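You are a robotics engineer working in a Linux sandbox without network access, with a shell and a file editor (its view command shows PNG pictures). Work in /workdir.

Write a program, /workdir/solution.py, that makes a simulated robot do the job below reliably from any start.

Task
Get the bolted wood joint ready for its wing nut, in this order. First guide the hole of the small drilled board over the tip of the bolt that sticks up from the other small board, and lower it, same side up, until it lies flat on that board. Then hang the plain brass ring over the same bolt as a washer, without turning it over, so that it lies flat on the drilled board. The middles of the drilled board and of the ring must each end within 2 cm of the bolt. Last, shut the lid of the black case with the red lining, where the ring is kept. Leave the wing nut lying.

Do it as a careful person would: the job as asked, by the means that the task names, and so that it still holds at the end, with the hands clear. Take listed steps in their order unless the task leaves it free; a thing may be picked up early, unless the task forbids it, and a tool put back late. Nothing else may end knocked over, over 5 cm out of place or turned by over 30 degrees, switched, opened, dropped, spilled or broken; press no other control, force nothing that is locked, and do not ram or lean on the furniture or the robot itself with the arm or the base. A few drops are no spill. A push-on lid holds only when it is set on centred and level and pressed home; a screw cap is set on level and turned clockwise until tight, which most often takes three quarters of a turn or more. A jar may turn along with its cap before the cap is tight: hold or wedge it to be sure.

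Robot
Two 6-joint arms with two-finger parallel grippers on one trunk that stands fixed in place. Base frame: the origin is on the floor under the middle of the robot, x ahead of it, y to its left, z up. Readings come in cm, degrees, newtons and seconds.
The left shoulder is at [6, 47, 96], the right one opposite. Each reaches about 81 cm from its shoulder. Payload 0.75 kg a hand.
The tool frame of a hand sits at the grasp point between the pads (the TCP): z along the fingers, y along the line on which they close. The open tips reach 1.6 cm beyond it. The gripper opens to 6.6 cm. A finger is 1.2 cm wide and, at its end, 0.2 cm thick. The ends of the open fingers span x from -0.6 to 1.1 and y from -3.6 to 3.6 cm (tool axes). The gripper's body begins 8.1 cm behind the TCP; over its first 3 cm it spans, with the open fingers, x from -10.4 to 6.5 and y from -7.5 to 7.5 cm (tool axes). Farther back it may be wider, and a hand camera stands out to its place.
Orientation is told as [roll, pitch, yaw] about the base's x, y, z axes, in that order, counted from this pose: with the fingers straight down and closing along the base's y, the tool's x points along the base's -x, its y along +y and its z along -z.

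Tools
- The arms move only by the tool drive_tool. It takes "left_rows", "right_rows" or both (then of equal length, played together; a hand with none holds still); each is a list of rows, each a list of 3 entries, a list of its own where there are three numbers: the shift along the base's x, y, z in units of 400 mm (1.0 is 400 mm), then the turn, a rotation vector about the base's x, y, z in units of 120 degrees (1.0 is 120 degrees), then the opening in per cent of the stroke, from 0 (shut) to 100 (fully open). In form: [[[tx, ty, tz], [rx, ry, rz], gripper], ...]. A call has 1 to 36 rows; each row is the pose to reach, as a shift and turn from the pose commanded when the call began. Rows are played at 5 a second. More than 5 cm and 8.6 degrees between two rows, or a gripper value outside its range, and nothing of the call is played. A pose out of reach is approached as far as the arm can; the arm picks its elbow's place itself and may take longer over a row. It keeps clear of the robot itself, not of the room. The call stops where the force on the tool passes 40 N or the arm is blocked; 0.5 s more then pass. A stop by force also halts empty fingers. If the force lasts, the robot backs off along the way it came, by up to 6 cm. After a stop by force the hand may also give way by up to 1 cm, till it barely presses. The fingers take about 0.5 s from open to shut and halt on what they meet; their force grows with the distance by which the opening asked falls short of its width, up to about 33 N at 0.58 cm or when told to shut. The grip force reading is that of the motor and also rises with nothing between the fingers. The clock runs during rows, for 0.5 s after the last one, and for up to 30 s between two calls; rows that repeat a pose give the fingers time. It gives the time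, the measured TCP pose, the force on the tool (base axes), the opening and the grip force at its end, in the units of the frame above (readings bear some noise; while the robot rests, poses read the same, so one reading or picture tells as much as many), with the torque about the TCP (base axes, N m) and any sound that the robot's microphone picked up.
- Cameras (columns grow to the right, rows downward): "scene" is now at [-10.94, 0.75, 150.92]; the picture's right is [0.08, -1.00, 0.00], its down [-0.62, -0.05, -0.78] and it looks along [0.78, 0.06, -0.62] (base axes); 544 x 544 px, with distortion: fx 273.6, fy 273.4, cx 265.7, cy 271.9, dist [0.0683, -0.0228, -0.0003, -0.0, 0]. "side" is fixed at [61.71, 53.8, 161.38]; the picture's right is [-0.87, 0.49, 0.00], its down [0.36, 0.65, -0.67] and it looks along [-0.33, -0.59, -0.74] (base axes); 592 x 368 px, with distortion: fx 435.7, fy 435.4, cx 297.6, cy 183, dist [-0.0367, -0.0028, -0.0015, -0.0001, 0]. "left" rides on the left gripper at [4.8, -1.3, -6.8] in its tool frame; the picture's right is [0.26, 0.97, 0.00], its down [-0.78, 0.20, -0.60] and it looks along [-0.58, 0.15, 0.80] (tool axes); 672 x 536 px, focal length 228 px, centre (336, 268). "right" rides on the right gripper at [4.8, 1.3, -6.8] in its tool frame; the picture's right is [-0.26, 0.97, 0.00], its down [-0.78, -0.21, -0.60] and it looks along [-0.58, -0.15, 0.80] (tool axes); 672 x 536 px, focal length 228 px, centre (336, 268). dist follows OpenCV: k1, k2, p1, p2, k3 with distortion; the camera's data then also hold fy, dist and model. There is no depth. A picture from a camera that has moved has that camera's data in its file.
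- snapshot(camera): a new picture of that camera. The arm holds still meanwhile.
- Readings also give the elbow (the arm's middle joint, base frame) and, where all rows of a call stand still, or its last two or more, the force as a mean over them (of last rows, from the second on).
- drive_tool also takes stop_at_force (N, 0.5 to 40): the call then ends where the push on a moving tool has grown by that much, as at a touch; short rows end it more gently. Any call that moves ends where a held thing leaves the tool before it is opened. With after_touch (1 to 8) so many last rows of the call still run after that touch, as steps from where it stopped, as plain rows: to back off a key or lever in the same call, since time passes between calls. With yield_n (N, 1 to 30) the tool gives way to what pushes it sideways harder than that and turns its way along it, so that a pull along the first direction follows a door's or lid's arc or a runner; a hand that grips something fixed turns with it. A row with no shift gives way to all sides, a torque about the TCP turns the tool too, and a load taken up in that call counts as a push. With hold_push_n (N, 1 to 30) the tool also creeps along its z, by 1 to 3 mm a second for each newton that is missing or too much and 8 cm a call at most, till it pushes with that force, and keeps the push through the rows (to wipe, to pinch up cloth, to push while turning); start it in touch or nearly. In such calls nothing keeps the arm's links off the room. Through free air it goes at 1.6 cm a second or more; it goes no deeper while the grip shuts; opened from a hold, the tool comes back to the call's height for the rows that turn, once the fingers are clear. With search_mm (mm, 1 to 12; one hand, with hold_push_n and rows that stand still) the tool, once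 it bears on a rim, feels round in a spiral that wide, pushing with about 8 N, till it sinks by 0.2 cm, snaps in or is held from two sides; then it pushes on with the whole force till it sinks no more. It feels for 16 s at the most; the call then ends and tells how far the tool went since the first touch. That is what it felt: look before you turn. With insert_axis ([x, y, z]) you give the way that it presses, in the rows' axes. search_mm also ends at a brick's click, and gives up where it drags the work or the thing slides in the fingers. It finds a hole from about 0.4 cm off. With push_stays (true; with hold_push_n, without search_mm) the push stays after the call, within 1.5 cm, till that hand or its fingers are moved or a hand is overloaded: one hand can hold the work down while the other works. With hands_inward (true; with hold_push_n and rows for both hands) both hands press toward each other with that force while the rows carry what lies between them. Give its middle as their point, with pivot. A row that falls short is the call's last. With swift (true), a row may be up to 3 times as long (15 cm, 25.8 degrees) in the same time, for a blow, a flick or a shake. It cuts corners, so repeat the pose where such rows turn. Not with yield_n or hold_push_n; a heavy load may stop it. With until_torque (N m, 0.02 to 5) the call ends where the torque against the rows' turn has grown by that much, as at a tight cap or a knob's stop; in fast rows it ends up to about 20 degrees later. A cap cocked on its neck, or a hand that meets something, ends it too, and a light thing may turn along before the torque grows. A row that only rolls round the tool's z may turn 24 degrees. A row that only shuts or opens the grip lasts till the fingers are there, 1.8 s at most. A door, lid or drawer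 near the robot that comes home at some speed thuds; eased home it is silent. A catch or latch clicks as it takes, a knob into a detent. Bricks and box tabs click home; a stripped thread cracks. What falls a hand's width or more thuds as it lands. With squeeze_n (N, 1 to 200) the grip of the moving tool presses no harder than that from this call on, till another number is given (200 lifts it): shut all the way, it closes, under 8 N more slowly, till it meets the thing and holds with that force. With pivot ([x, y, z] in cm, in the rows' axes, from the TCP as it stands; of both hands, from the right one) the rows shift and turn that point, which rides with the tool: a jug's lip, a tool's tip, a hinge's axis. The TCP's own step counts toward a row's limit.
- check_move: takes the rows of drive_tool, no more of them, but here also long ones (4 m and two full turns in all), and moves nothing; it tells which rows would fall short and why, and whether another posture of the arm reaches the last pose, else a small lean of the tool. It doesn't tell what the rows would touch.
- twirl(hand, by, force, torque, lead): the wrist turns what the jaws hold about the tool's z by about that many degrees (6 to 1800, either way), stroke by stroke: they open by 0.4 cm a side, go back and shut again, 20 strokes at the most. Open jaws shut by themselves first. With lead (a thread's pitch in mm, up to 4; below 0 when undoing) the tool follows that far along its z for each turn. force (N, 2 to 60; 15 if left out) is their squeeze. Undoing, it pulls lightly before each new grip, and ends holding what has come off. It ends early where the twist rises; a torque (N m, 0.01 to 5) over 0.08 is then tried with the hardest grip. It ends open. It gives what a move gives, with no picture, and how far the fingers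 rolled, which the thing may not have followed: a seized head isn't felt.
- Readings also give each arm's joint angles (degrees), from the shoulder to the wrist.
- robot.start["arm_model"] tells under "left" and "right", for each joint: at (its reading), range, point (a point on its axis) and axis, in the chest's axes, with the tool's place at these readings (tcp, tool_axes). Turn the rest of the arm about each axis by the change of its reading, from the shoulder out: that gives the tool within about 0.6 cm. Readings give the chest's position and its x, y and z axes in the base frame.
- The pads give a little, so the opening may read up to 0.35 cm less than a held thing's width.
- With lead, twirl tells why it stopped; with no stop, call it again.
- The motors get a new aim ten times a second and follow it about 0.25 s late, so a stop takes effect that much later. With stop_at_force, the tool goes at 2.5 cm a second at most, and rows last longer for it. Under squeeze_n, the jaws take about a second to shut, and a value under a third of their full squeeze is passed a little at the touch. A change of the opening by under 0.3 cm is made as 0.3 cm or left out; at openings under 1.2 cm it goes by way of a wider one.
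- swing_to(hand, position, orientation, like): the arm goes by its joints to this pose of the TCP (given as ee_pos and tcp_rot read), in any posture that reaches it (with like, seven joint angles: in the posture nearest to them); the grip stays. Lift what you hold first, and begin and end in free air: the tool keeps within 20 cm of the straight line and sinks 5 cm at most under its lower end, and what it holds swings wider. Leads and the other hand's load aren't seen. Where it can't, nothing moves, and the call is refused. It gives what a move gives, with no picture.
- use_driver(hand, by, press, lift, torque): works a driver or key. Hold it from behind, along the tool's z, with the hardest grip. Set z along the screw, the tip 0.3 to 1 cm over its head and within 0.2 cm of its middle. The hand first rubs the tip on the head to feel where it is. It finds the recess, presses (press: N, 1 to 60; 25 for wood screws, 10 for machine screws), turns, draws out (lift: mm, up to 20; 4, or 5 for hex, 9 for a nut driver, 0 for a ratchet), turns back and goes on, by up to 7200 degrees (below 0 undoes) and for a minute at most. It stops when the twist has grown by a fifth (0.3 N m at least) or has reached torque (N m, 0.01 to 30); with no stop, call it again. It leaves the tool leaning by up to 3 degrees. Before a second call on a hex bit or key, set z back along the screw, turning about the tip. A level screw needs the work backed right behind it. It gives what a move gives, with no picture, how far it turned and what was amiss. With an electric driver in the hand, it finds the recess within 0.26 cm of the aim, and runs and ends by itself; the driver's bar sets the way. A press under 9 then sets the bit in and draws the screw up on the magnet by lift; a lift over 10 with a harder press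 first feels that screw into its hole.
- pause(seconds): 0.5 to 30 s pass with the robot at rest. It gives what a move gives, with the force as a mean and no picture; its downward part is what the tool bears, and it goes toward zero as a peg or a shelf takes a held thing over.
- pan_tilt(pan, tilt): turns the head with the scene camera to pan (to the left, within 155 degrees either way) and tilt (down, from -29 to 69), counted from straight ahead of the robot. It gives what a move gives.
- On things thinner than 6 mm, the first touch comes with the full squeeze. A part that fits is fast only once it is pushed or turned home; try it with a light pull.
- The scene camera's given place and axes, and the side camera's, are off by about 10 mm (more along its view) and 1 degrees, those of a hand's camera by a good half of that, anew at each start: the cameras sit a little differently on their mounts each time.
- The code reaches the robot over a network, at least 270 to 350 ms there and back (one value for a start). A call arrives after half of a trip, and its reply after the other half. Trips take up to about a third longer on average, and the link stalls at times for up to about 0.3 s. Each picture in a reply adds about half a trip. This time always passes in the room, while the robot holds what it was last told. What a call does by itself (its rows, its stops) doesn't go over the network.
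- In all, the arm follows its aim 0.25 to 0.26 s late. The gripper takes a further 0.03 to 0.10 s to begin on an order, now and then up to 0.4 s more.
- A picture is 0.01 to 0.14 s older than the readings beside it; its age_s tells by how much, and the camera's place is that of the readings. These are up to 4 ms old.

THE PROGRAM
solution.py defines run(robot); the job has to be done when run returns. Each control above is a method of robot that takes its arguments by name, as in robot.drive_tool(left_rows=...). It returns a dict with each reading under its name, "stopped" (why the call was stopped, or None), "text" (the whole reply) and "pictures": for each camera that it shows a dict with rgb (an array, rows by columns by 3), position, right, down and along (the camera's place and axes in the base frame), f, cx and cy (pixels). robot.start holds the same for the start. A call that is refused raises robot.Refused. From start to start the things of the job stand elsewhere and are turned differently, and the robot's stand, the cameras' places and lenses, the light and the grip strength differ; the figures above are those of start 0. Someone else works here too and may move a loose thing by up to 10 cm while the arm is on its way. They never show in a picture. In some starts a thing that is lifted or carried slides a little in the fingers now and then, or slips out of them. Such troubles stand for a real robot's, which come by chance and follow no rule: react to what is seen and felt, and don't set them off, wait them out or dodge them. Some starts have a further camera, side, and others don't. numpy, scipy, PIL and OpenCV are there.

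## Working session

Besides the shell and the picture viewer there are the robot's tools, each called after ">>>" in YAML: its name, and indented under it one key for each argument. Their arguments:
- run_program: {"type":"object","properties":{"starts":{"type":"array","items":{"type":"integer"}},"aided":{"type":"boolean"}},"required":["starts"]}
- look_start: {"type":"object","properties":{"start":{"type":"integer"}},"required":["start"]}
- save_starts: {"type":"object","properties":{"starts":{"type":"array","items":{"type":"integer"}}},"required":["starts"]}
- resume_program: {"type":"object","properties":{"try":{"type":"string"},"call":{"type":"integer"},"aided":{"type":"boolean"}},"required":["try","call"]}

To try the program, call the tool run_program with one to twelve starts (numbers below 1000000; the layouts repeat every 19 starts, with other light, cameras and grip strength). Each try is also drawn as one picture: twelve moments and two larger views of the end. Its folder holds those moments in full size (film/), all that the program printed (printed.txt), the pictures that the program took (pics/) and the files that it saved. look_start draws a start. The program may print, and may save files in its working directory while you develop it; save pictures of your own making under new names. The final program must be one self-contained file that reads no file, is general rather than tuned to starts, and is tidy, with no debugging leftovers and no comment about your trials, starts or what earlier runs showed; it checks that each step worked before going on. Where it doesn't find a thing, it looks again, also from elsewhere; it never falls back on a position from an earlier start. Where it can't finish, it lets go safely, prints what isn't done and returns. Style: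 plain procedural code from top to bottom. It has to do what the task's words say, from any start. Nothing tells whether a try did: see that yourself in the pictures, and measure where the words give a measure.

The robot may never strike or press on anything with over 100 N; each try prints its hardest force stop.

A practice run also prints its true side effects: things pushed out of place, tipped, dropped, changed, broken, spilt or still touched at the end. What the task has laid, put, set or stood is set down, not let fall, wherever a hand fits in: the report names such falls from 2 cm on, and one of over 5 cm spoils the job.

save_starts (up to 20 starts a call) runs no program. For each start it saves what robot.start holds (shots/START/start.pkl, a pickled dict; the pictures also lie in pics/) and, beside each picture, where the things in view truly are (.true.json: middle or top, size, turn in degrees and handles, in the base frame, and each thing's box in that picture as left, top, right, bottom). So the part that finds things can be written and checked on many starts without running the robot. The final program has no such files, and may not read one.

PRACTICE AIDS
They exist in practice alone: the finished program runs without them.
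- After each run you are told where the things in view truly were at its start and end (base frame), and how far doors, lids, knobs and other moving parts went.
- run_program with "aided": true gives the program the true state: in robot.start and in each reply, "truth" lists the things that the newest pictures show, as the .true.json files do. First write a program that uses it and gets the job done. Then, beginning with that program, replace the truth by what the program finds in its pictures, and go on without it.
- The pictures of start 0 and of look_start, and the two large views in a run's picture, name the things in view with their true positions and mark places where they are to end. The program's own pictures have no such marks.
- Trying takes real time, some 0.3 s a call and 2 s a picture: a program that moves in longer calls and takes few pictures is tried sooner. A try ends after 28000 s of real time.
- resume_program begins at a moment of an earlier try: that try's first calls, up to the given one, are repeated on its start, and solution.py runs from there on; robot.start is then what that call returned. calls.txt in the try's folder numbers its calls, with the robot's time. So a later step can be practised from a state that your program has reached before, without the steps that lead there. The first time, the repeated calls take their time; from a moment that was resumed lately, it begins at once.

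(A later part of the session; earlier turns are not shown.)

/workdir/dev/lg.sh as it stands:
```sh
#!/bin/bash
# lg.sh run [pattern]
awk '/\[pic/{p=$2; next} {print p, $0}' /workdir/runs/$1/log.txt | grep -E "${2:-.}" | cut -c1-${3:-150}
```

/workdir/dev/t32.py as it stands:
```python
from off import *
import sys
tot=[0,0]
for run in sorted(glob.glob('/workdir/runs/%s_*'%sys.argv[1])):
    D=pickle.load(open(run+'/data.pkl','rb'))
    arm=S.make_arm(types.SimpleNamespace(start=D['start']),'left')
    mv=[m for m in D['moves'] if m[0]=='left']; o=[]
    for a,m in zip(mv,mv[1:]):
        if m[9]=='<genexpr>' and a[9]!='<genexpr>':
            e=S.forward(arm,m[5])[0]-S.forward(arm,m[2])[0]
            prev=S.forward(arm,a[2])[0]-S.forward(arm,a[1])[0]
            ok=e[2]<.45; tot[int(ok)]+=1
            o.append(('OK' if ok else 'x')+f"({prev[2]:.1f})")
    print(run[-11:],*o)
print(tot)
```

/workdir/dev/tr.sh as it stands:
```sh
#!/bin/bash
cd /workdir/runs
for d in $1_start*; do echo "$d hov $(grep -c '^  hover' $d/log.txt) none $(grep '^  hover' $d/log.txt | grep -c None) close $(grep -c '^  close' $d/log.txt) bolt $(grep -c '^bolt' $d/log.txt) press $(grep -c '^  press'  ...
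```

>>> run_program:
  starts: [42,45,46,47,48,49,50,51,53,54,55,56]
  aided: true

```text
start 42: the program ran to its end; ended at 214 s after 138 calls; force stops 0; side effects: none; picture: runs/018_start42/film.png
truly, at the start (base frame, cm): drilled board middle [41.4, 21.0, 80.9], turned -90.0 degrees; board with bolt middle [39.1, 6.2, 83.1], turned -84.0 degrees; brass ring middle [37.9, -15.3, 85.4], turned -90.0 degrees; red-lined case lid middle [52.7, -20.4, 92.2], turned to 104.0 degrees (shut 0.0, open 104.0); cleaner spray trigger middle [41.7, -35.1, 102.6], turned to -0.0 degrees (shut 0.0, open 22.0); weed control spray trigger middle [50.9, -34.5, 102.6], turned to -0.0 degrees (shut 0.0, open 22.0); cleaner spray bottle middle [39.3, -37.8, 93.5], turned -132.0 degrees; buffing pad middle [37.9, -15.3, 82.9], turned -90.0 degrees; red-lined case middle [42.0, -19.8, 82.5], turned -93.0 degrees; coiled black cable middle [43.8, -23.4, 81.6]; weed control spray bottle middle [48.5, -37.2, 93.5], turned -132.0 degrees; glue bottle cap middle [30.8, -53.3, 91.1], turned -150.0 degrees; wing nut middle [57.0, 8.0, 81.0], turned -90.0 degrees; smoked plastic case lid middle [69.9, -17.1, 104.3], turned to -0.0 degrees (shut 0.0, open 100.0); small screwdriver middle [52.7, 26.2, 82.0], turned -2.0 degrees; glue bottle middle [30.8, -53.3, 86.2], turned -150.0 degrees
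truly, at the end (base frame, cm): drilled board middle [39.3, 6.0, 82.8], turned -113.0 degrees; board with bolt middle [39.2, 6.0, 83.1], turned -84.0 degrees; brass ring middle [39.5, 5.6, 84.2], turned -72.0 degrees; red-lined case lid middle [41.8, -19.9, 86.2], turned to -0.0 degrees (shut 0.0, open 104.0); buffing pad middle [37.6, -15.6, 82.9], turned -89.0 degrees; cleaner spray trigger middle [41.7, -35.1, 102.6], turned to -0.0 degrees (shut 0.0, open 22.0); red-lined case middle [41.9, -19.9, 82.5], turned -92.0 degrees; coiled black cable middle [43.7, -23.6, 81.6]; weed control spray trigger middle [50.9, -34.5, 102.6], turned to -0.0 degrees (shut 0.0, open 22.0); cleaner spray bottle middle [39.3, -37.8, 93.5], turned -132.0 degrees; weed control spray bottle middle [48.5, -37.2, 93.5], turned -132.0 degrees; small screwdriver middle [52.7, 26.2, 82.0], turned -2.0 degrees; wing nut middle [57.0, 8.0, 81.0], turned -90.0 degrees; pliers handle middle [48.7, 28.6, 80.4], turned to 0.0 degrees (shut 0.0, open 30.0); pliers middle [48.5, 30.5, 80.4], turned -12.0 degrees; smoked plastic case middle [70.0, -17.1, 101.0], turned -90.0 degrees
truly, parts that move: red-lined case lid turns from 0 (shut) to 104 (open) degrees: 104 at the start, -0 to 104 on the way, -0 at the end; cleaner spray trigger turns from 0 (shut) to 22 (open) degrees: -0 at the start, -0 to -0 on the way, -0 at the end; weed control spray trigger turns from 0 (shut) to 22 (open) degrees: -0 at the start, -0 to -0 on the way, -0 at the end; smoked plastic case lid turns from 0 (shut) to 100 (open) degrees: -0 at the start, -0 to -0 on the way, -0 at the end; pliers handle turns from 0 (shut) to 30 (open) degrees: 0 at the start, 0 to 0 on the way, 0 at the end; parts organiser lid turns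 from 0 (shut) to 92 (open) degrees: -0 at the start, -0 to -0 on the way, -0 at the end; clear storage box lid turns from 0 (shut) to 100 (open) degrees: -0 at the start, -0 to -0 on the way, -0 at the end

start 45: the program ran to its end; ended at 181 s after 98 calls; force stops 0; side effects: none; picture: runs/018_start45/film.png
truly, at the start (base frame, cm): drilled board middle [39.6, 23.1, 80.9], turned -90.0 degrees; board with bolt middle [44.6, 13.0, 83.1], turned -173.0 degrees; brass ring middle [37.9, -10.3, 85.4], turned -90.0 degrees; red-lined case lid middle [52.7, -15.4, 92.2], turned to 104.0 degrees (shut 0.0, open 104.0); cleaner spray trigger middle [41.7, -30.1, 102.6], turned to -0.0 degrees (shut 0.0, open 22.0); buffing pad middle [37.9, -10.3, 82.9], turned -90.0 degrees; weed control spray trigger middle [50.9, -29.5, 102.6], turned to -0.0 degrees (shut 0.0, open 22.0); cleaner spray bottle middle [39.3, -32.8, 93.5], turned -132.0 degrees; red-lined case middle [42.0, -14.8, 82.5], turned -93.0 degrees; coiled black cable middle [43.8, -18.4, 81.6]; weed control spray bottle middle [48.5, -32.2, 93.5], turned -132.0 degrees; glue bottle cap middle [30.8, -48.3, 91.1], turned -150.0 degrees; small screwdriver middle [52.7, 31.2, 82.0], turned -2.0 degrees; wing nut middle [57.0, 13.0, 81.0], turned -90.0 degrees; pliers handle middle [48.7, 33.6, 80.4], turned to 0.0 degrees (shut 0.0, open 30.0); smoked plastic case lid middle [69.9, -12.2, 104.3], turned to -0.0 degrees (shut 0.0, open 100.0)
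truly, at the end (base frame, cm): drilled board middle [44.9, 13.1, 82.8], turned -105.0 degrees; board with bolt middle [44.8, 13.2, 83.1], turned -173.0 degrees; brass ring middle [45.0, 12.9, 84.2], turned -64.0 degrees; red-lined case lid middle [42.0, -14.8, 86.2], turned to -0.0 degrees (shut 0.0, open 104.0); buffing pad middle [37.9, -10.4, 82.9], turned -90.0 degrees; cleaner spray trigger middle [41.7, -30.1, 102.6], turned to -0.0 degrees (shut 0.0, open 22.0); red-lined case middle [42.1, -14.8, 82.5], turned -93.0 degrees; coiled black cable middle [43.9, -18.5, 81.6]; cleaner spray bottle middle [39.3, -32.8, 93.5], turned -132.0 degrees; weed control spray bottle middle [48.5, -32.2, 93.5], turned -132.0 degrees; small screwdriver middle [52.7, 31.2, 82.0], turned -2.0 degrees; 50 mm bolt middle [59.9, -16.6, 80.9], turned -75.0 degrees; 40 mm bolt middle [59.7, -6.8, 80.9], turned -75.0 degrees; wing nut middle [57.0, 13.0, 81.0], turned -90.0 degrees; pliers handle middle [48.7, 33.6, 80.4], turned to 0.0 degrees (shut 0.0, open 30.0); 50 mm bolt middle [62.8, -16.4, 80.9], turned -115.0 degrees
truly, parts that move: red-lined case lid turns from 0 (shut) to 104 (open) degrees: 104 at the start, -0 to 104 on the way, -0 at the end; cleaner spray trigger turns from 0 (shut) to 22 (open) degrees: -0 at the start, -0 to -0 on the way, -0 at the end; weed control spray trigger turns from 0 (shut) to 22 (open) degrees: -0 at the start, -0 to -0 on the way, -0 at the end; pliers handle turns from 0 (shut) to 30 (open) degrees: 0 at the start, 0 to 0 on the way, 0 at the end; smoked plastic case lid turns from 0 (shut) to 100 (open) degrees: -0 at the start, -0 to -0 on the way, -0 at the end; clear storage box lid turns from 0 (shut) to 100 (open) degrees: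 -0 at the start, -0 to -0 on the way, -0 at the end; parts organiser lid turns from 0 (shut) to 92 (open) degrees: -0 at the start, -0 to -0 on the way, -0 at the end

start 46: the program ran to its end; ended at 185 s after 108 calls; force stops 0; side effects: none; picture: runs/018_start46/film.png
truly, at the start (base frame, cm): drilled board middle [43.4, 14.2, 80.9], turned -90.0 degrees; board with bolt middle [47.1, 2.7, 83.1], turned 162.0 degrees; brass ring middle [42.9, -10.3, 85.4], turned -90.0 degrees; red-lined case lid middle [57.7, -15.4, 92.2], turned to 104.0 degrees (shut 0.0, open 104.0); cleaner spray trigger middle [46.7, -30.1, 102.6], turned to -0.0 degrees (shut 0.0, open 22.0); cleaner spray bottle middle [44.3, -32.8, 93.5], turned -132.0 degrees; weed control spray trigger middle [55.9, -29.5, 102.6], turned to -0.0 degrees (shut 0.0, open 22.0); buffing pad middle [42.9, -10.3, 82.9], turned -90.0 degrees; weed control spray bottle middle [53.5, -32.2, 93.5], turned -132.0 degrees; glue bottle cap middle [35.8, -48.3, 91.1], turned -150.0 degrees; red-lined case middle [47.0, -14.8, 82.5], turned -93.0 degrees; coiled black cable middle [48.8, -18.4, 81.6]; glue bottle middle [35.8, -48.3, 86.2], turned -150.0 degrees; putty tin middle [46.3, -53.5, 90.8], turned -150.0 degrees; steel rod middle [50.3, -56.2, 97.2], turned 2.0 degrees
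truly, at the end (base frame, cm): drilled board middle [47.2, 2.6, 82.8], turned -110.0 degrees; board with bolt middle [47.1, 2.7, 83.1], turned 162.0 degrees; brass ring middle [47.2, 2.6, 84.2], turned -75.0 degrees; red-lined case lid middle [46.9, -14.9, 86.2], turned to -0.0 degrees (shut 0.0, open 104.0); buffing pad middle [42.8, -10.4, 82.9], turned -89.0 degrees; cleaner spray trigger middle [46.7, -30.1, 102.6], turned to -0.0 degrees (shut 0.0, open 22.0); red-lined case middle [47.0, -14.9, 82.5], turned -92.0 degrees; coiled black cable middle [48.8, -18.5, 81.6]; cleaner spray bottle middle [44.3, -32.8, 93.5], turned -132.0 degrees; weed control spray trigger middle [55.9, -29.5, 102.6], turned to -0.0 degrees (shut 0.0, open 22.0); weed control spray bottle middle [53.5, -32.2, 93.5], turned -132.0 degrees; small screwdriver middle [57.7, 31.2, 82.0], turned -2.0 degrees; wing nut middle [62.0, 13.0, 81.0], turned -90.0 degrees; pliers handle middle [53.7, 33.6, 80.4], turned to 0.0 degrees (shut 0.0, open 30.0); pliers middle [53.5, 35.5, 80.4], turned -12.0 degrees; bent chrome tube middle [62.7, 30.3, 81.1], turned -106.0 degrees
truly, parts that move: red-lined case lid turns from 0 (shut) to 104 (open) degrees: 104 at the start, -0 to 104 on the way, -0 at the end; cleaner spray trigger turns from 0 (shut) to 22 (open) degrees: -0 at the start, -0 to -0 on the way, -0 at the end; weed control spray trigger turns from 0 (shut) to 22 (open) degrees: -0 at the start, -0 to -0 on the way, -0 at the end; pliers handle turns from 0 (shut) to 30 (open) degrees: 0 at the start, 0 to 0 on the way, 0 at the end; parts organiser lid turns from 0 (shut) to 92 (open) degrees: -0 at the start, -0 to -0 on the way, -0 at the end; smoked plastic case lid turns from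 0 (shut) to 100 (open) degrees: -0 at the start, -0 to -0 on the way, -0 at the end; clear storage box lid turns from 0 (shut) to 100 (open) degrees: -0 at the start, -0 to -0 on the way, -0 at the end

start 47: the program ran to its end; ended at 174 s after 98 calls; force stops 0; side effects: none; picture: runs/018_start47/film.png
truly, at the start (base frame, cm): drilled board middle [55.5, 15.3, 80.9], turned -90.0 degrees; board with bolt middle [46.2, 0.6, 83.1], turned 58.0 degrees; brass ring middle [42.9, -15.3, 85.4], turned -90.0 degrees; red-lined case lid middle [57.7, -20.4, 92.2], turned to 104.0 degrees (shut 0.0, open 104.0); cleaner spray trigger middle [46.7, -35.1, 102.6], turned to -0.0 degrees (shut 0.0, open 22.0); hand drill crank middle [48.6, 59.2, 84.9], turned to 0.0 degrees (shut 0.0, open 360.0); right case latch middle [41.0, 84.4, 87.2], turned to 140.0 degrees (shut 0.0, open 140.0); hand drill chuck middle [45.8, 63.5, 81.7], turned to 0.0 degrees (shut 0.0, open 360.0); flaring tool middle [51.9, 69.7, 82.5], turned 97.0 degrees; buffing pad middle [42.9, -15.3, 82.9], turned -90.0 degrees; weed control spray trigger middle [55.9, -34.5, 102.6], turned to -0.0 degrees (shut 0.0, open 22.0); cleaner spray bottle middle [44.3, -37.8, 93.5], turned -132.0 degrees; hand drill middle [48.0, 50.6, 81.8], turned 100.0 degrees; drill cord middle [47.0, 78.5, 79.4]; red-lined case middle [47.0, -19.8, 82.5], turned -93.0 degrees; coiled black cable middle [48.8, -23.4, 81.6]
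truly, at the end (base frame, cm): drilled board middle [46.2, 0.5, 82.8], turned -112.0 degrees; board with bolt middle [46.2, 0.6, 83.1], turned 58.0 degrees; brass ring middle [46.4, 0.4, 84.2], turned -75.0 degrees; red-lined case lid middle [47.0, -19.8, 86.2], turned to -0.0 degrees (shut 0.0, open 104.0); buffing pad middle [43.0, -15.2, 82.9], turned -90.0 degrees; cleaner spray trigger middle [46.7, -35.1, 102.6], turned to -0.0 degrees (shut 0.0, open 22.0); red-lined case middle [47.1, -19.8, 82.5], turned -93.0 degrees; coiled black cable middle [48.8, -23.4, 81.6]; weed control spray trigger middle [55.9, -34.5, 102.6], turned to -0.0 degrees (shut 0.0, open 22.0); cleaner spray bottle middle [44.3, -37.8, 93.5], turned -132.0 degrees; weed control spray bottle middle [53.5, -37.2, 93.5], turned -132.0 degrees; small screwdriver middle [57.7, 26.2, 82.0], turned -2.0 degrees; wing nut middle [62.0, 8.0, 81.0], turned -90.0 degrees; pliers handle middle [53.7, 28.6, 80.4], turned to 0.0 degrees (shut 0.0, open 30.0); pliers middle [53.5, 30.5, 80.4], turned -12.0 degrees; bent chrome tube middle [62.6, 25.3, 81.1], turned -106.0 degrees
truly, parts that move: red-lined case lid turns from 0 (shut) to 104 (open) degrees: 104 at the start, -0 to 104 on the way, -0 at the end; cleaner spray trigger turns from 0 (shut) to 22 (open) degrees: -0 at the start, -0 to -0 on the way, -0 at the end; hand drill crank turns from 0 (shut) to 360 (open) degrees: 0 at the start, 0 to 0 on the way, 0 at the end; right case latch turns from 0 (shut) to 140 (open) degrees: 140 at the start, 140 to 140 on the way, 140 at the end; hand drill chuck turns from 0 (shut) to 360 (open) degrees: 0 at the start, 0 to 0 on the way, 0 at the end; weed control spray trigger turns from 0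 (shut) to 22 (open) degrees: -0 at the start, -0 to -0 on the way, -0 at the end; pliers handle turns from 0 (shut) to 30 (open) degrees: 0 at the start, 0 to 0 on the way, 0 at the end; oilstone box lid turns from 0 (shut) to 108 (open) degrees: 108 at the start, 108 to 108 on the way, 108 at the end

start 48: the program ran to its end; ended at 200 s after 115 calls; force stops 0; side effects: none; picture: runs/018_start48/film.png
truly, at the start (base frame, cm): drilled board middle [44.2, 18.6, 80.9], turned -90.0 degrees; board with bolt middle [47.0, 3.2, 83.1], turned -7.0 degrees; brass ring middle [42.9, -15.3, 85.4], turned -90.0 degrees; red-lined case lid middle [57.7, -20.4, 92.2], turned to 104.0 degrees (shut 0.0, open 104.0); cleaner spray trigger middle [46.7, -35.1, 102.6], turned to -0.0 degrees (shut 0.0, open 22.0); buffing pad middle [42.9, -15.3, 82.9], turned -90.0 degrees; weed control spray trigger middle [55.9, -34.5, 102.6], turned to -0.0 degrees (shut 0.0, open 22.0); cleaner spray bottle middle [44.3, -37.8, 93.5], turned -132.0 degrees; red-lined case middle [47.0, -19.8, 82.5], turned -93.0 degrees; coiled black cable middle [48.8, -23.4, 81.6]; weed control spray bottle middle [53.5, -37.2, 93.5], turned -132.0 degrees; glue bottle cap middle [35.8, -53.3, 91.1], turned -150.0 degrees; glue bottle middle [35.8, -53.3, 86.2], turned -150.0 degrees; small screwdriver middle [57.7, 26.2, 82.0], turned -2.0 degrees
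truly, at the end (base frame, cm): drilled board middle [47.3, 3.3, 82.8], turned -110.0 degrees; board with bolt middle [47.2, 3.2, 83.1], turned -7.0 degrees; brass ring middle [47.5, 2.9, 84.2], turned -73.0 degrees; red-lined case lid middle [46.9, -19.8, 86.2], turned to -0.0 degrees (shut 0.0, open 104.0); buffing pad middle [42.8, -15.4, 82.9], turned -89.0 degrees; cleaner spray trigger middle [46.7, -35.1, 102.6], turned to -0.0 degrees (shut 0.0, open 22.0); red-lined case middle [47.0, -19.8, 82.5], turned -92.0 degrees; coiled black cable middle [48.8, -23.5, 81.6]; weed control spray trigger middle [55.9, -34.5, 102.6], turned to -0.0 degrees (shut 0.0, open 22.0); cleaner spray bottle middle [44.3, -37.8, 93.5], turned -132.0 degrees; weed control spray bottle middle [53.5, -37.2, 93.5], turned -132.0 degrees; small screwdriver middle [57.7, 26.2, 82.0], turned -2.0 degrees; wing nut middle [62.0, 8.0, 81.0], turned -90.0 degrees; pliers handle middle [53.7, 28.6, 80.4], turned to 0.0 degrees (shut 0.0, open 30.0); pliers middle [53.5, 30.5, 80.4], turned -12.0 degrees; bent chrome tube middle [62.6, 25.3, 81.1], turned -106.0 degrees
truly, parts that move: red-lined case lid turns from 0 (shut) to 104 (open) degrees: 104 at the start, -0 to 104 on the way, -0 at the end; cleaner spray trigger turns from 0 (shut) to 22 (open) degrees: -0 at the start, -0 to -0 on the way, -0 at the end; weed control spray trigger turns from 0 (shut) to 22 (open) degrees: -0 at the start, -0 to -0 on the way, -0 at the end; pliers handle turns from 0 (shut) to 30 (open) degrees: 0 at the start, 0 to 0 on the way, 0 at the end; parts organiser lid turns from 0 (shut) to 92 (open) degrees: -0 at the start, -0 to -0 on the way, -0 at the end; smoked plastic case lid turns from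 0 (shut) to 100 (open) degrees: -0 at the start, -0 to -0 on the way, -0 at the end; clear storage box lid turns from 0 (shut) to 100 (open) degrees: -0 at the start, -0 to -0 on the way, -0 at the end

start 49: the program ran to its end; ended at 176 s after 98 calls; force stops 0; side effects: none; picture: runs/018_start49/film.png
truly, at the start (base frame, cm): drilled board middle [38.6, 25.2, 80.9], turned -90.0 degrees; board with bolt middle [41.0, 10.3, 83.1], turned 103.0 degrees; brass ring middle [37.9, -10.3, 85.4], turned -90.0 degrees; red-lined case lid middle [52.7, -15.4, 92.2], turned to 104.0 degrees (shut 0.0, open 104.0); cleaner spray trigger middle [41.7, -30.1, 102.6], turned to -0.0 degrees (shut 0.0, open 22.0); weed control spray trigger middle [50.9, -29.5, 102.6], turned to -0.0 degrees (shut 0.0, open 22.0); cleaner spray bottle middle [39.3, -32.8, 93.5], turned -132.0 degrees; buffing pad middle [37.9, -10.3, 82.9], turned -90.0 degrees; weed control spray bottle middle [48.5, -32.2, 93.5], turned -132.0 degrees; red-lined case middle [42.0, -14.8, 82.5], turned -93.0 degrees; coiled black cable middle [43.8, -18.4, 81.6]; glue bottle cap middle [30.8, -48.3, 91.1], turned -150.0 degrees; glue bottle middle [30.8, -48.3, 86.2], turned -150.0 degrees; smoked plastic case lid middle [69.9, -12.1, 104.3], turned to -0.0 degrees (shut 0.0, open 100.0); putty tin middle [41.3, -53.5, 90.8], turned -150.0 degrees; smoked plastic case middle [70.0, -12.1, 101.0], turned -90.0 degrees
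truly, at the end (base frame, cm): drilled board middle [41.2, 10.3, 82.8], turned -109.0 degrees; board with bolt middle [41.2, 10.4, 83.1], turned 103.0 degrees; brass ring middle [41.4, 10.3, 84.2], turned -69.0 degrees; red-lined case lid middle [42.0, -14.8, 86.2], turned to -0.0 degrees (shut 0.0, open 104.0); buffing pad middle [37.9, -10.3, 82.9], turned -90.0 degrees; cleaner spray trigger middle [41.7, -30.1, 102.6], turned to -0.0 degrees (shut 0.0, open 22.0); red-lined case middle [42.0, -14.8, 82.5], turned -93.0 degrees; coiled black cable middle [43.8, -18.5, 81.6]; cleaner spray bottle middle [39.3, -32.8, 93.5], turned -132.0 degrees; weed control spray trigger middle [50.9, -29.5, 102.6], turned to -0.0 degrees (shut 0.0, open 22.0); weed control spray bottle middle [48.5, -32.2, 93.5], turned -132.0 degrees; small screwdriver middle [52.7, 31.2, 82.0], turned -2.0 degrees; wing nut middle [57.0, 13.0, 81.0], turned -90.0 degrees; pliers handle middle [48.7, 33.6, 80.4], turned to 0.0 degrees (shut 0.0, open 30.0); pliers middle [48.5, 35.5, 80.4], turned -12.0 degrees; smoked plastic case middle [70.0, -12.1, 101.0], turned -90.0 degrees
truly, parts that move: red-lined case lid turns from 0 (shut) to 104 (open) degrees: 104 at the start, -0 to 104 on the way, -0 at the end; cleaner spray trigger turns from 0 (shut) to 22 (open) degrees: -0 at the start, -0 to -0 on the way, -0 at the end; weed control spray trigger turns from 0 (shut) to 22 (open) degrees: -0 at the start, -0 to -0 on the way, -0 at the end; smoked plastic case lid turns from 0 (shut) to 100 (open) degrees: -0 at the start, -0 to -0 on the way, -0 at the end; pliers handle turns from 0 (shut) to 30 (open) degrees: 0 at the start, 0 to 0 on the way, 0 at the end; parts organiser lid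 turns from 0 (shut) to 92 (open) degrees: -0 at the start, -0 to -0 on the way, -0 at the end; clear storage box lid turns from 0 (shut) to 100 (open) degrees: -0 at the start, -0 to -0 on the way, -0 at the end

start 50: the program ran to its end; ended at 173 s after 100 calls; force stops 0; side effects: none; picture: runs/018_start50/film.png
truly, at the start (base frame, cm): drilled board middle [38.7, 23.9, 80.9], turned -90.0 degrees; board with bolt middle [42.4, 7.1, 83.1], turned -72.0 degrees; brass ring middle [37.9, -10.3, 85.4], turned -90.0 degrees; red-lined case lid middle [52.7, -15.4, 92.2], turned to 104.0 degrees (shut 0.0, open 104.0); cleaner spray trigger middle [41.7, -30.1, 102.6], turned to -0.0 degrees (shut 0.0, open 22.0); weed control spray trigger middle [50.9, -29.5, 102.6], turned to -0.0 degrees (shut 0.0, open 22.0); cleaner spray bottle middle [39.3, -32.8, 93.5], turned -132.0 degrees; buffing pad middle [37.9, -10.3, 82.9], turned -90.0 degrees; red-lined case middle [42.0, -14.8, 82.5], turned -93.0 degrees; weed control spray bottle middle [48.5, -32.2, 93.5], turned -132.0 degrees; coiled black cable middle [43.8, -18.4, 81.6]; glue bottle cap middle [30.8, -48.3, 91.1], turned -150.0 degrees; smoked plastic case lid middle [69.9, -12.2, 104.3], turned to -0.0 degrees (shut 0.0, open 100.0); smoked plastic case middle [70.0, -12.2, 101.0], turned -90.0 degrees; glue bottle middle [30.8, -48.3, 86.2], turned -150.0 degrees; small screwdriver middle [52.7, 31.2, 82.0], turned -2.0 degrees
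truly, at the end (base frame, cm): drilled board middle [42.5, 7.1, 82.8], turned -112.0 degrees; board with bolt middle [42.4, 7.1, 83.1], turned -72.0 degrees; brass ring middle [42.8, 7.0, 84.2], turned -72.0 degrees; red-lined case lid middle [42.0, -14.8, 86.2], turned to -0.0 degrees (shut 0.0, open 104.0); buffing pad middle [37.8, -10.4, 82.9], turned -90.0 degrees; cleaner spray trigger middle [41.7, -30.1, 102.6], turned to -0.0 degrees (shut 0.0, open 22.0); red-lined case middle [42.1, -14.8, 82.5], turned -93.0 degrees; coiled black cable middle [43.9, -18.5, 81.6]; cleaner spray bottle middle [39.3, -32.8, 93.5], turned -132.0 degrees; weed control spray trigger middle [50.9, -29.5, 102.6], turned to -0.0 degrees (shut 0.0, open 22.0); weed control spray bottle middle [48.5, -32.2, 93.5], turned -132.0 degrees; small screwdriver middle [52.7, 31.2, 82.0], turned -2.0 degrees; wing nut middle [57.0, 13.0, 81.0], turned -90.0 degrees; pliers handle middle [48.7, 33.6, 80.4], turned to 0.0 degrees (shut 0.0, open 30.0); pliers middle [48.5, 35.5, 80.4], turned -12.0 degrees; bent chrome tube middle [57.7, 30.3, 81.1], turned -106.0 degrees
truly, parts that move: red-lined case lid turns from 0 (shut) to 104 (open) degrees: 104 at the start, -0 to 104 on the way, -0 at the end; cleaner spray trigger turns from 0 (shut) to 22 (open) degrees: -0 at the start, -0 to -0 on the way, -0 at the end; weed control spray trigger turns from 0 (shut) to 22 (open) degrees: -0 at the start, -0 to -0 on the way, -0 at the end; smoked plastic case lid turns from 0 (shut) to 100 (open) degrees: -0 at the start, -0 to -0 on the way, -0 at the end; pliers handle turns from 0 (shut) to 30 (open) degrees: 0 at the start, 0 to 0 on the way, 0 at the end; parts organiser lid turns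 from 0 (shut) to 92 (open) degrees: -0 at the start, -0 to -0 on the way, -0 at the end; clear storage box lid turns from 0 (shut) to 100 (open) degrees: -0 at the start, -0 to -0 on the way, -0 at the end

start 51: the program ran to its end; ended at 185 s after 106 calls; force stops 0; side effects: none; picture: runs/018_start51/film.png
truly, at the start (base frame, cm): drilled board middle [39.1, 20.9, 80.9], turned -90.0 degrees; board with bolt middle [45.7, 10.2, 83.1], turned -33.0 degrees; brass ring middle [37.9, -10.3, 85.4], turned -90.0 degrees; red-lined case lid middle [52.7, -15.4, 92.2], turned to 104.0 degrees (shut 0.0, open 104.0); cleaner spray trigger middle [41.7, -30.1, 102.6], turned to -0.0 degrees (shut 0.0, open 22.0); buffing pad middle [37.9, -10.3, 82.9], turned -90.0 degrees; weed control spray trigger middle [50.9, -29.5, 102.6], turned to -0.0 degrees (shut 0.0, open 22.0); cleaner spray bottle middle [39.3, -32.8, 93.5], turned -132.0 degrees; red-lined case middle [42.0, -14.8, 82.5], turned -93.0 degrees; coiled black cable middle [43.8, -18.4, 81.6]; weed control spray bottle middle [48.5, -32.2, 93.5], turned -132.0 degrees; glue bottle cap middle [30.8, -48.3, 91.1], turned -150.0 degrees; small screwdriver middle [52.7, 31.2, 82.0], turned -2.0 degrees; wing nut middle [57.0, 13.0, 81.0], turned -90.0 degrees; smoked plastic case lid middle [69.9, -12.2, 104.3], turned to -0.0 degrees (shut 0.0, open 100.0); pliers handle middle [48.7, 33.6, 80.4], turned to 0.0 degrees (shut 0.0, open 30.0)
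truly, at the end (base frame, cm): drilled board middle [45.9, 10.0, 82.8], turned -107.0 degrees; board with bolt middle [45.9, 10.1, 83.1], turned -33.0 degrees; brass ring middle [46.4, 9.8, 84.2], turned -67.0 degrees; red-lined case lid middle [42.1, -14.7, 86.2], turned to -0.0 degrees (shut 0.0, open 104.0); buffing pad middle [38.0, -10.2, 82.9], turned -90.0 degrees; cleaner spray trigger middle [41.7, -30.1, 102.6], turned to -0.0 degrees (shut 0.0, open 22.0); red-lined case middle [42.1, -14.7, 82.5], turned -93.0 degrees; coiled black cable middle [43.9, -18.4, 81.6]; cleaner spray bottle middle [39.3, -32.8, 93.5], turned -132.0 degrees; weed control spray trigger middle [50.9, -29.5, 102.6], turned to -0.0 degrees (shut 0.0, open 22.0); weed control spray bottle middle [48.5, -32.2, 93.5], turned -132.0 degrees; small screwdriver middle [52.7, 31.2, 82.0], turned -2.0 degrees; wing nut middle [57.0, 13.0, 81.0], turned -90.0 degrees; pliers handle middle [48.7, 33.6, 80.4], turned to 0.0 degrees (shut 0.0, open 30.0); pliers middle [48.5, 35.5, 80.4], turned -12.0 degrees; smoked plastic case middle [70.0, -12.2, 101.0], turned -90.0 degrees
truly, parts that move: red-lined case lid turns from 0 (shut) to 104 (open) degrees: 104 at the start, -0 to 104 on the way, -0 at the end; cleaner spray trigger turns from 0 (shut) to 22 (open) degrees: -0 at the start, -0 to -0 on the way, -0 at the end; weed control spray trigger turns from 0 (shut) to 22 (open) degrees: -0 at the start, -0 to -0 on the way, -0 at the end; smoked plastic case lid turns from 0 (shut) to 100 (open) degrees: -0 at the start, -0 to -0 on the way, -0 at the end; pliers handle turns from 0 (shut) to 30 (open) degrees: 0 at the start, 0 to 0 on the way, 0 at the end; oilstone box lid turns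 from 0 (shut) to 108 (open) degrees: 108 at the start, 108 to 108 on the way, 108 at the end; parts organiser lid turns from 0 (shut) to 92 (open) degrees: -0 at the start, -0 to -0 on the way, -0 at the end; clear storage box lid turns from 0 (shut) to 100 (open) degrees: -0 at the start, -0 to -0 on the way, -0 at the end
mount_board: the hand could not close in
check_board: the drilled board is not on the bolt

start 53: the program ran to its end; ended at 179 s after 99 calls; force stops 0; side effects: none; picture: runs/018_start53/film.png
truly, at the start (base frame, cm): drilled board middle [53.3, 19.4, 80.9], turned -90.0 degrees; board with bolt middle [41.2, 5.6, 83.1], turned 93.0 degrees; brass ring middle [37.9, -10.3, 85.4], turned -90.0 degrees; red-lined case lid middle [52.7, -15.4, 92.2], turned to 104.0 degrees (shut 0.0, open 104.0); cleaner spray trigger middle [41.7, -30.1, 102.6], turned to -0.0 degrees (shut 0.0, open 22.0); buffing pad middle [37.9, -10.3, 82.9], turned -90.0 degrees; weed control spray trigger middle [50.9, -29.5, 102.6], turned to -0.0 degrees (shut 0.0, open 22.0); cleaner spray bottle middle [39.3, -32.8, 93.5], turned -132.0 degrees; red-lined case middle [42.0, -14.8, 82.5], turned -93.0 degrees; coiled black cable middle [43.8, -18.4, 81.6]; weed control spray bottle middle [48.5, -32.2, 93.5], turned -132.0 degrees; glue bottle cap middle [30.8, -48.3, 91.1], turned -150.0 degrees; wing nut middle [57.0, 13.0, 81.0], turned -90.0 degrees; small screwdriver middle [52.7, 31.2, 82.0], turned -2.0 degrees; 30 mm bolt middle [59.6, 3.0, 80.9], turned -75.0 degrees; glue bottle middle [30.8, -48.3, 86.2], turned -150.0 degrees
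truly, at the end (base frame, cm): drilled board middle [41.5, 5.7, 82.8], turned -113.0 degrees; board with bolt middle [41.4, 5.7, 83.1], turned 93.0 degrees; brass ring middle [41.8, 5.7, 84.2], turned -78.0 degrees; red-lined case lid middle [42.0, -14.8, 86.2], turned to -0.0 degrees (shut 0.0, open 104.0); buffing pad middle [38.0, -10.2, 82.9], turned -90.0 degrees; cleaner spray trigger middle [41.7, -30.1, 102.6], turned to -0.0 degrees (shut 0.0, open 22.0); red-lined case middle [42.1, -14.8, 82.5], turned -93.0 degrees; coiled black cable middle [43.9, -18.4, 81.6]; cleaner spray bottle middle [39.3, -32.8, 93.5], turned -132.0 degrees; weed control spray trigger middle [50.9, -29.5, 102.6], turned to -0.0 degrees (shut 0.0, open 22.0); weed control spray bottle middle [48.5, -32.2, 93.5], turned -132.0 degrees; small screwdriver middle [52.7, 31.2, 82.0], turned -2.0 degrees; wing nut middle [57.0, 13.0, 81.0], turned -90.0 degrees; pliers handle middle [48.7, 33.6, 80.4], turned to 0.0 degrees (shut 0.0, open 30.0); pliers middle [48.5, 35.5, 80.4], turned -12.0 degrees; 50 mm bolt middle [62.8, -16.4, 80.9], turned -115.0 degrees
truly, parts that move: red-lined case lid turns from 0 (shut) to 104 (open) degrees: 104 at the start, -0 to 104 on the way, -0 at the end; cleaner spray trigger turns from 0 (shut) to 22 (open) degrees: -0 at the start, -0 to -0 on the way, -0 at the end; weed control spray trigger turns from 0 (shut) to 22 (open) degrees: -0 at the start, -0 to -0 on the way, -0 at the end; pliers handle turns from 0 (shut) to 30 (open) degrees: 0 at the start, 0 to 0 on the way, 0 at the end; oilstone box lid turns from 0 (shut) to 108 (open) degrees: 108 at the start, 108 to 108 on the way, 108 at the end; parts organiser lid turns from 0 (shut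) to 92 (open) degrees: -0 at the start, -0 to -0 on the way, -0 at the end; smoked plastic case lid turns from 0 (shut) to 100 (open) degrees: -0 at the start, -0 to -0 on the way, -0 at the end; clear storage box lid turns from 0 (shut) to 100 (open) degrees: -0 at the start, -0 to -0 on the way, -0 at the end

start 54: the program ran to its end; ended at 185 s after 109 calls; force stops 0; side effects: none; picture: runs/018_start54/film.png
truly, at the start (base frame, cm): drilled board middle [41.4, 18.5, 80.9], turned -90.0 degrees; board with bolt middle [42.4, 2.9, 83.1], turned 176.0 degrees; brass ring middle [37.9, -10.3, 85.4], turned -90.0 degrees; red-lined case lid middle [52.7, -15.4, 92.2], turned to 104.0 degrees (shut 0.0, open 104.0); cleaner spray trigger middle [41.7, -30.1, 102.6], turned to -0.0 degrees (shut 0.0, open 22.0); weed control spray trigger middle [50.9, -29.5, 102.6], turned to -0.0 degrees (shut 0.0, open 22.0); cleaner spray bottle middle [39.3, -32.8, 93.5], turned -132.0 degrees; buffing pad middle [37.9, -10.3, 82.9], turned -90.0 degrees; weed control spray bottle middle [48.5, -32.2, 93.5], turned -132.0 degrees; red-lined case middle [42.0, -14.8, 82.5], turned -93.0 degrees; coiled black cable middle [43.8, -18.4, 81.6]; glue bottle cap middle [30.8, -48.3, 91.1], turned -150.0 degrees; glue bottle middle [30.8, -48.3, 86.2], turned -150.0 degrees; smoked plastic case lid middle [69.9, -12.1, 104.3], turned to -0.0 degrees (shut 0.0, open 100.0); smoked plastic case middle [70.0, -12.1, 101.0], turned -90.0 degrees; putty tin middle [41.3, -53.5, 90.8], turned -150.0 degrees
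truly, at the end (base frame, cm): drilled board middle [42.5, 2.6, 82.8], turned -105.0 degrees; board with bolt middle [42.4, 2.7, 83.1], turned 176.0 degrees; brass ring middle [42.6, 2.6, 84.2], turned -74.0 degrees; red-lined case lid middle [42.7, -14.8, 86.2], turned to -0.0 degrees (shut 0.0, open 104.0); buffing pad middle [38.5, -10.4, 82.9], turned -87.0 degrees; cleaner spray trigger middle [41.7, -30.1, 102.6], turned to -0.0 degrees (shut 0.0, open 22.0); red-lined case middle [42.8, -14.8, 82.5], turned -94.0 degrees; coiled black cable middle [44.5, -18.4, 81.6]; weed control spray trigger middle [50.9, -29.5, 102.6], turned to -0.0 degrees (shut 0.0, open 22.0); cleaner spray bottle middle [39.3, -32.8, 93.5], turned -132.0 degrees; weed control spray bottle middle [48.5, -32.2, 93.5], turned -132.0 degrees; small screwdriver middle [52.7, 31.2, 82.0], turned -2.0 degrees; wing nut middle [57.0, 13.0, 81.0], turned -90.0 degrees; pliers handle middle [48.7, 33.6, 80.4], turned to 0.0 degrees (shut 0.0, open 30.0); pliers middle [48.5, 35.5, 80.4], turned -12.0 degrees; bent chrome tube middle [57.6, 30.3, 81.1], turned -106.0 degrees
truly, parts that move: red-lined case lid turns from 0 (shut) to 104 (open) degrees: 104 at the start, -0 to 104 on the way, -0 at the end; cleaner spray trigger turns from 0 (shut) to 22 (open) degrees: -0 at the start, -0 to -0 on the way, -0 at the end; weed control spray trigger turns from 0 (shut) to 22 (open) degrees: -0 at the start, -0 to -0 on the way, -0 at the end; smoked plastic case lid turns from 0 (shut) to 100 (open) degrees: -0 at the start, -0 to -0 on the way, -0 at the end; pliers handle turns from 0 (shut) to 30 (open) degrees: 0 at the start, 0 to 0 on the way, 0 at the end; parts organiser lid turns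 from 0 (shut) to 92 (open) degrees: -0 at the start, -0 to -0 on the way, -0 at the end; clear storage box lid turns from 0 (shut) to 100 (open) degrees: -0 at the start, -0 to -0 on the way, -0 at the end

start 55: the program ran to its end; ended at 179 s after 99 calls; force stops 0; side effects: none; picture: runs/018_start55/film.png
truly, at the start (base frame, cm): drilled board middle [45.7, 23.2, 80.9], turned -90.0 degrees; board with bolt middle [51.9, 5.9, 83.1], turned -123.0 degrees; brass ring middle [42.9, -10.3, 85.4], turned -90.0 degrees; red-lined case lid middle [57.7, -15.4, 92.2], turned to 104.0 degrees (shut 0.0, open 104.0); cleaner spray trigger middle [46.7, -30.1, 102.6], turned to -0.0 degrees (shut 0.0, open 22.0); weed control spray trigger middle [55.9, -29.5, 102.6], turned to -0.0 degrees (shut 0.0, open 22.0); cleaner spray bottle middle [44.3, -32.8, 93.5], turned -132.0 degrees; buffing pad middle [42.9, -10.3, 82.9], turned -90.0 degrees; red-lined case middle [47.0, -14.8, 82.5], turned -93.0 degrees; weed control spray bottle middle [53.5, -32.2, 93.5], turned -132.0 degrees; coiled black cable middle [48.8, -18.4, 81.6]; glue bottle cap middle [35.8, -48.3, 91.1], turned -150.0 degrees; glue bottle middle [35.8, -48.3, 86.2], turned -150.0 degrees; putty tin middle [46.3, -53.5, 90.8], turned -150.0 degrees; steel rod middle [50.3, -56.2, 97.2], turned 2.0 degrees; small screwdriver middle [57.7, 31.2, 82.0], turned -2.0 degrees
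truly, at the end (base frame, cm): drilled board middle [52.0, 5.9, 82.8], turned -121.0 degrees; board with bolt middle [51.9, 5.9, 83.1], turned -122.0 degrees; brass ring middle [52.2, 5.6, 84.2], turned -76.0 degrees; red-lined case lid middle [47.1, -14.7, 86.2], turned to -0.0 degrees (shut 0.0, open 104.0); buffing pad middle [43.2, -10.1, 82.9], turned -90.0 degrees; cleaner spray trigger middle [46.7, -30.1, 102.6], turned to -0.0 degrees (shut 0.0, open 22.0); red-lined case middle [47.2, -14.7, 82.5], turned -93.0 degrees; coiled black cable middle [49.0, -18.3, 81.6]; cleaner spray bottle middle [44.3, -32.8, 93.5], turned -132.0 degrees; weed control spray trigger middle [55.9, -29.5, 102.6], turned to -0.0 degrees (shut 0.0, open 22.0); weed control spray bottle middle [53.5, -32.2, 93.5], turned -132.0 degrees; small screwdriver middle [57.7, 31.2, 82.0], turned -2.0 degrees; wing nut middle [62.0, 13.0, 81.0], turned -90.0 degrees; pliers handle middle [53.7, 33.6, 80.4], turned to 0.0 degrees (shut 0.0, open 30.0); pliers middle [53.5, 35.5, 80.4], turned -12.0 degrees; bent chrome tube middle [62.6, 30.3, 81.1], turned -106.0 degrees
truly, parts that move: red-lined case lid turns from 0 (shut) to 104 (open) degrees: 104 at the start, -0 to 104 on the way, -0 at the end; cleaner spray trigger turns from 0 (shut) to 22 (open) degrees: -0 at the start, -0 to -0 on the way, -0 at the end; weed control spray trigger turns from 0 (shut) to 22 (open) degrees: -0 at the start, -0 to -0 on the way, -0 at the end; pliers handle turns from 0 (shut) to 30 (open) degrees: 0 at the start, 0 to 0 on the way, 0 at the end; oilstone box lid turns from 0 (shut) to 108 (open) degrees: 108 at the start, 108 to 108 on the way, 108 at the end; parts organiser lid turns from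 0 (shut) to 92 (open) degrees: -0 at the start, -0 to -0 on the way, -0 at the end; smoked plastic case lid turns from 0 (shut) to 100 (open) degrees: -0 at the start, -0 to -0 on the way, -0 at the end; clear storage box lid turns from 0 (shut) to 100 (open) degrees: -0 at the start, -0 to -0 on the way, -0 at the end

start 56: the program ran to its end; ended at 195 s after 116 calls; force stops 0; side effects: none; picture: runs/018_start56/film.png
truly, at the start (base frame, cm): drilled board middle [46.2, 18.5, 80.9], turned -90.0 degrees; board with bolt middle [47.5, 3.0, 83.1], turned 84.0 degrees; brass ring middle [42.9, -15.3, 85.4], turned -90.0 degrees; red-lined case lid middle [57.7, -20.4, 92.2], turned to 104.0 degrees (shut 0.0, open 104.0); cleaner spray trigger middle [46.7, -35.1, 102.6], turned to -0.0 degrees (shut 0.0, open 22.0); weed control spray trigger middle [55.9, -34.5, 102.6], turned to -0.0 degrees (shut 0.0, open 22.0); cleaner spray bottle middle [44.3, -37.8, 93.5], turned -132.0 degrees; buffing pad middle [42.9, -15.3, 82.9], turned -90.0 degrees; weed control spray bottle middle [53.5, -37.2, 93.5], turned -132.0 degrees; red-lined case middle [47.0, -19.8, 82.5], turned -93.0 degrees; coiled black cable middle [48.8, -23.4, 81.6]; glue bottle cap middle [35.8, -53.3, 91.1], turned -150.0 degrees; glue bottle middle [35.8, -53.3, 86.2], turned -150.0 degrees; putty tin middle [46.3, -58.5, 90.8], turned -150.0 degrees; smoked plastic case lid middle [74.9, -17.1, 104.3], turned to -0.0 degrees (shut 0.0, open 100.0); steel rod middle [50.3, -61.2, 97.2], turned 2.0 degrees
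truly, at the end (base frame, cm): drilled board middle [47.6, 2.9, 82.8], turned -110.0 degrees; board with bolt middle [47.6, 3.0, 83.1], turned 84.0 degrees; brass ring middle [47.6, 2.9, 84.2], turned -74.0 degrees; red-lined case lid middle [46.8, -19.9, 86.2], turned to -0.0 degrees (shut 0.0, open 104.0); buffing pad middle [42.8, -15.4, 82.9], turned -90.0 degrees; cleaner spray trigger middle [46.7, -35.1, 102.6], turned to -0.0 degrees (shut 0.0, open 22.0); red-lined case middle [46.9, -19.9, 82.5], turned -92.0 degrees; coiled black cable middle [48.7, -23.5, 81.6]; cleaner spray bottle middle [44.3, -37.8, 93.5], turned -132.0 degrees; weed control spray trigger middle [55.9, -34.5, 102.6], turned to -0.0 degrees (shut 0.0, open 22.0); weed control spray bottle middle [53.5, -37.2, 93.5], turned -132.0 degrees; small screwdriver middle [57.7, 26.2, 82.0], turned -2.0 degrees; wing nut middle [62.0, 8.0, 81.0], turned -90.0 degrees; pliers handle middle [53.7, 28.6, 80.4], turned to 0.0 degrees (shut 0.0, open 30.0); pliers middle [53.5, 30.5, 80.4], turned -12.0 degrees; bent chrome tube middle [62.6, 25.3, 81.1], turned -106.0 degrees
truly, parts that move: red-lined case lid turns from 0 (shut) to 104 (open) degrees: 104 at the start, -0 to 104 on the way, -0 at the end; cleaner spray trigger turns from 0 (shut) to 22 (open) degrees: -0 at the start, -0 to -0 on the way, -0 at the end; weed control spray trigger turns from 0 (shut) to 22 (open) degrees: -0 at the start, -0 to -0 on the way, -0 at the end; smoked plastic case lid turns from 0 (shut) to 100 (open) degrees: -0 at the start, -0 to -0 on the way, -0 at the end; pliers handle turns from 0 (shut) to 30 (open) degrees: 0 at the start, 0 to 0 on the way, 0 at the end; oilstone box lid turns from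 0 (shut) to 108 (open) degrees: 108 at the start, 108 to 108 on the way, 108 at the end; parts organiser lid turns from 0 (shut) to 92 (open) degrees: -0 at the start, -0 to -0 on the way, -0 at the end; clear storage box lid turns from 0 (shut) to 100 (open) degrees: -0 at the start, -0 to -0 on the way, -0 at the end
```

```bash
cd /workdir; ls; wc -l dev/p*.py; dev/tr.sh 018; python3 dev/t32.py 018
```

```text
build.sh
dev
mont.py
pics
runs
shots
solution.py
start0
summ.py
v
zoom.py
  180 dev/p1_motion.py
  227 dev/p2_vision.py
  200 dev/p3_things.py
  520 dev/p4_task.py
 1127 total
018_start42 hov 17 none 0 close 7 bolt 1 press 5  [-1.03  2.24  1.12]
018_start45 hov 3 none 0 close 7 bolt 1 press 6  [ 3.9  -1.91 -2.4 ]
018_start46 hov 5 none 0 close 8 bolt 1 press 7  [-0.96 -1.77 -0.35]
018_start47 hov 2 none 0 close 7 bolt 1 press 4  [ 0.59 -2.01 -1.28]
018_start48 hov 9 none 0 close 8 bolt 1 press 4  [-2.03 -0.26  0.9 ]
018_start49 hov 3 none 0 close 7 bolt 1 press 5  [-1.26  1.79  1.  ]
018_start50 hov 3 none 0 close 7 bolt 1 press 7  [-0.1  1.4  0.6]
018_start51 hov 2 none 0 close 8 bolt 1 press 6  [ 0.86 -0.78  0.07]
7 TROUBLE mount_board the hand could not close in 30.2 [37.7  21.03 86.32] 6.6  {centre: [46.1, 24.6, 80.9], yaw: -91.0, tilt: 0, foot_top_z: [80.0, 81.9]} {centre: [37.9, -10.3, 85.4], yaw: -90.0, tilt: 0, foot_top_z: [84.9, 86.0]}
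9 TROUBLE check_board the drilled board is not on the bolt 37.1 [37.75 20.9  94.08] 6.6  {centre: [46.1, 24.6, 80.9], yaw: -91.0, tilt: 0, foot_top_z: [80.0, 81.9]} {centre: [37.9, -10.3, 85.4], yaw: -90.0, tilt: 0, foot_top_z: [84.9, 86.0]}
018_start53 hov 2 none 0 close 9 bolt 1 press 5  [ 1.07  1.22 -0.84]
018_start54 hov 4 none 0 close 8 bolt 1 press 6  [ 5.39  2.26 -2.64]
018_start55 hov 4 none 0 close 7 bolt 1 press 6  [ 3.87 -3.03 -2.6 ]
018_start56 hov 7 none 3 close 11 bolt 1 press 6  [ 0.92 -3.06 -0.08]
018_start42 x(-1.0) x(-0.9) x(-0.9) x(-0.9) x(-0.9) OK(-0.9)
018_start45 OK(-0.2)
018_start46 x(-0.3) OK(-0.8)
018_start47 OK(-0.4)
018_start48 x(-0.5) x(-0.9) x(-0.8) OK(-0.9)
018_start49 OK(-0.4)
018_start50 OK(-0.5)
018_start51 OK(-1.1)
018_start53 OK(-0.8)
018_start54 OK(-0.3)
018_start55 OK(0.1)
018_start56 OK(-0.4)
[9, 12]
```

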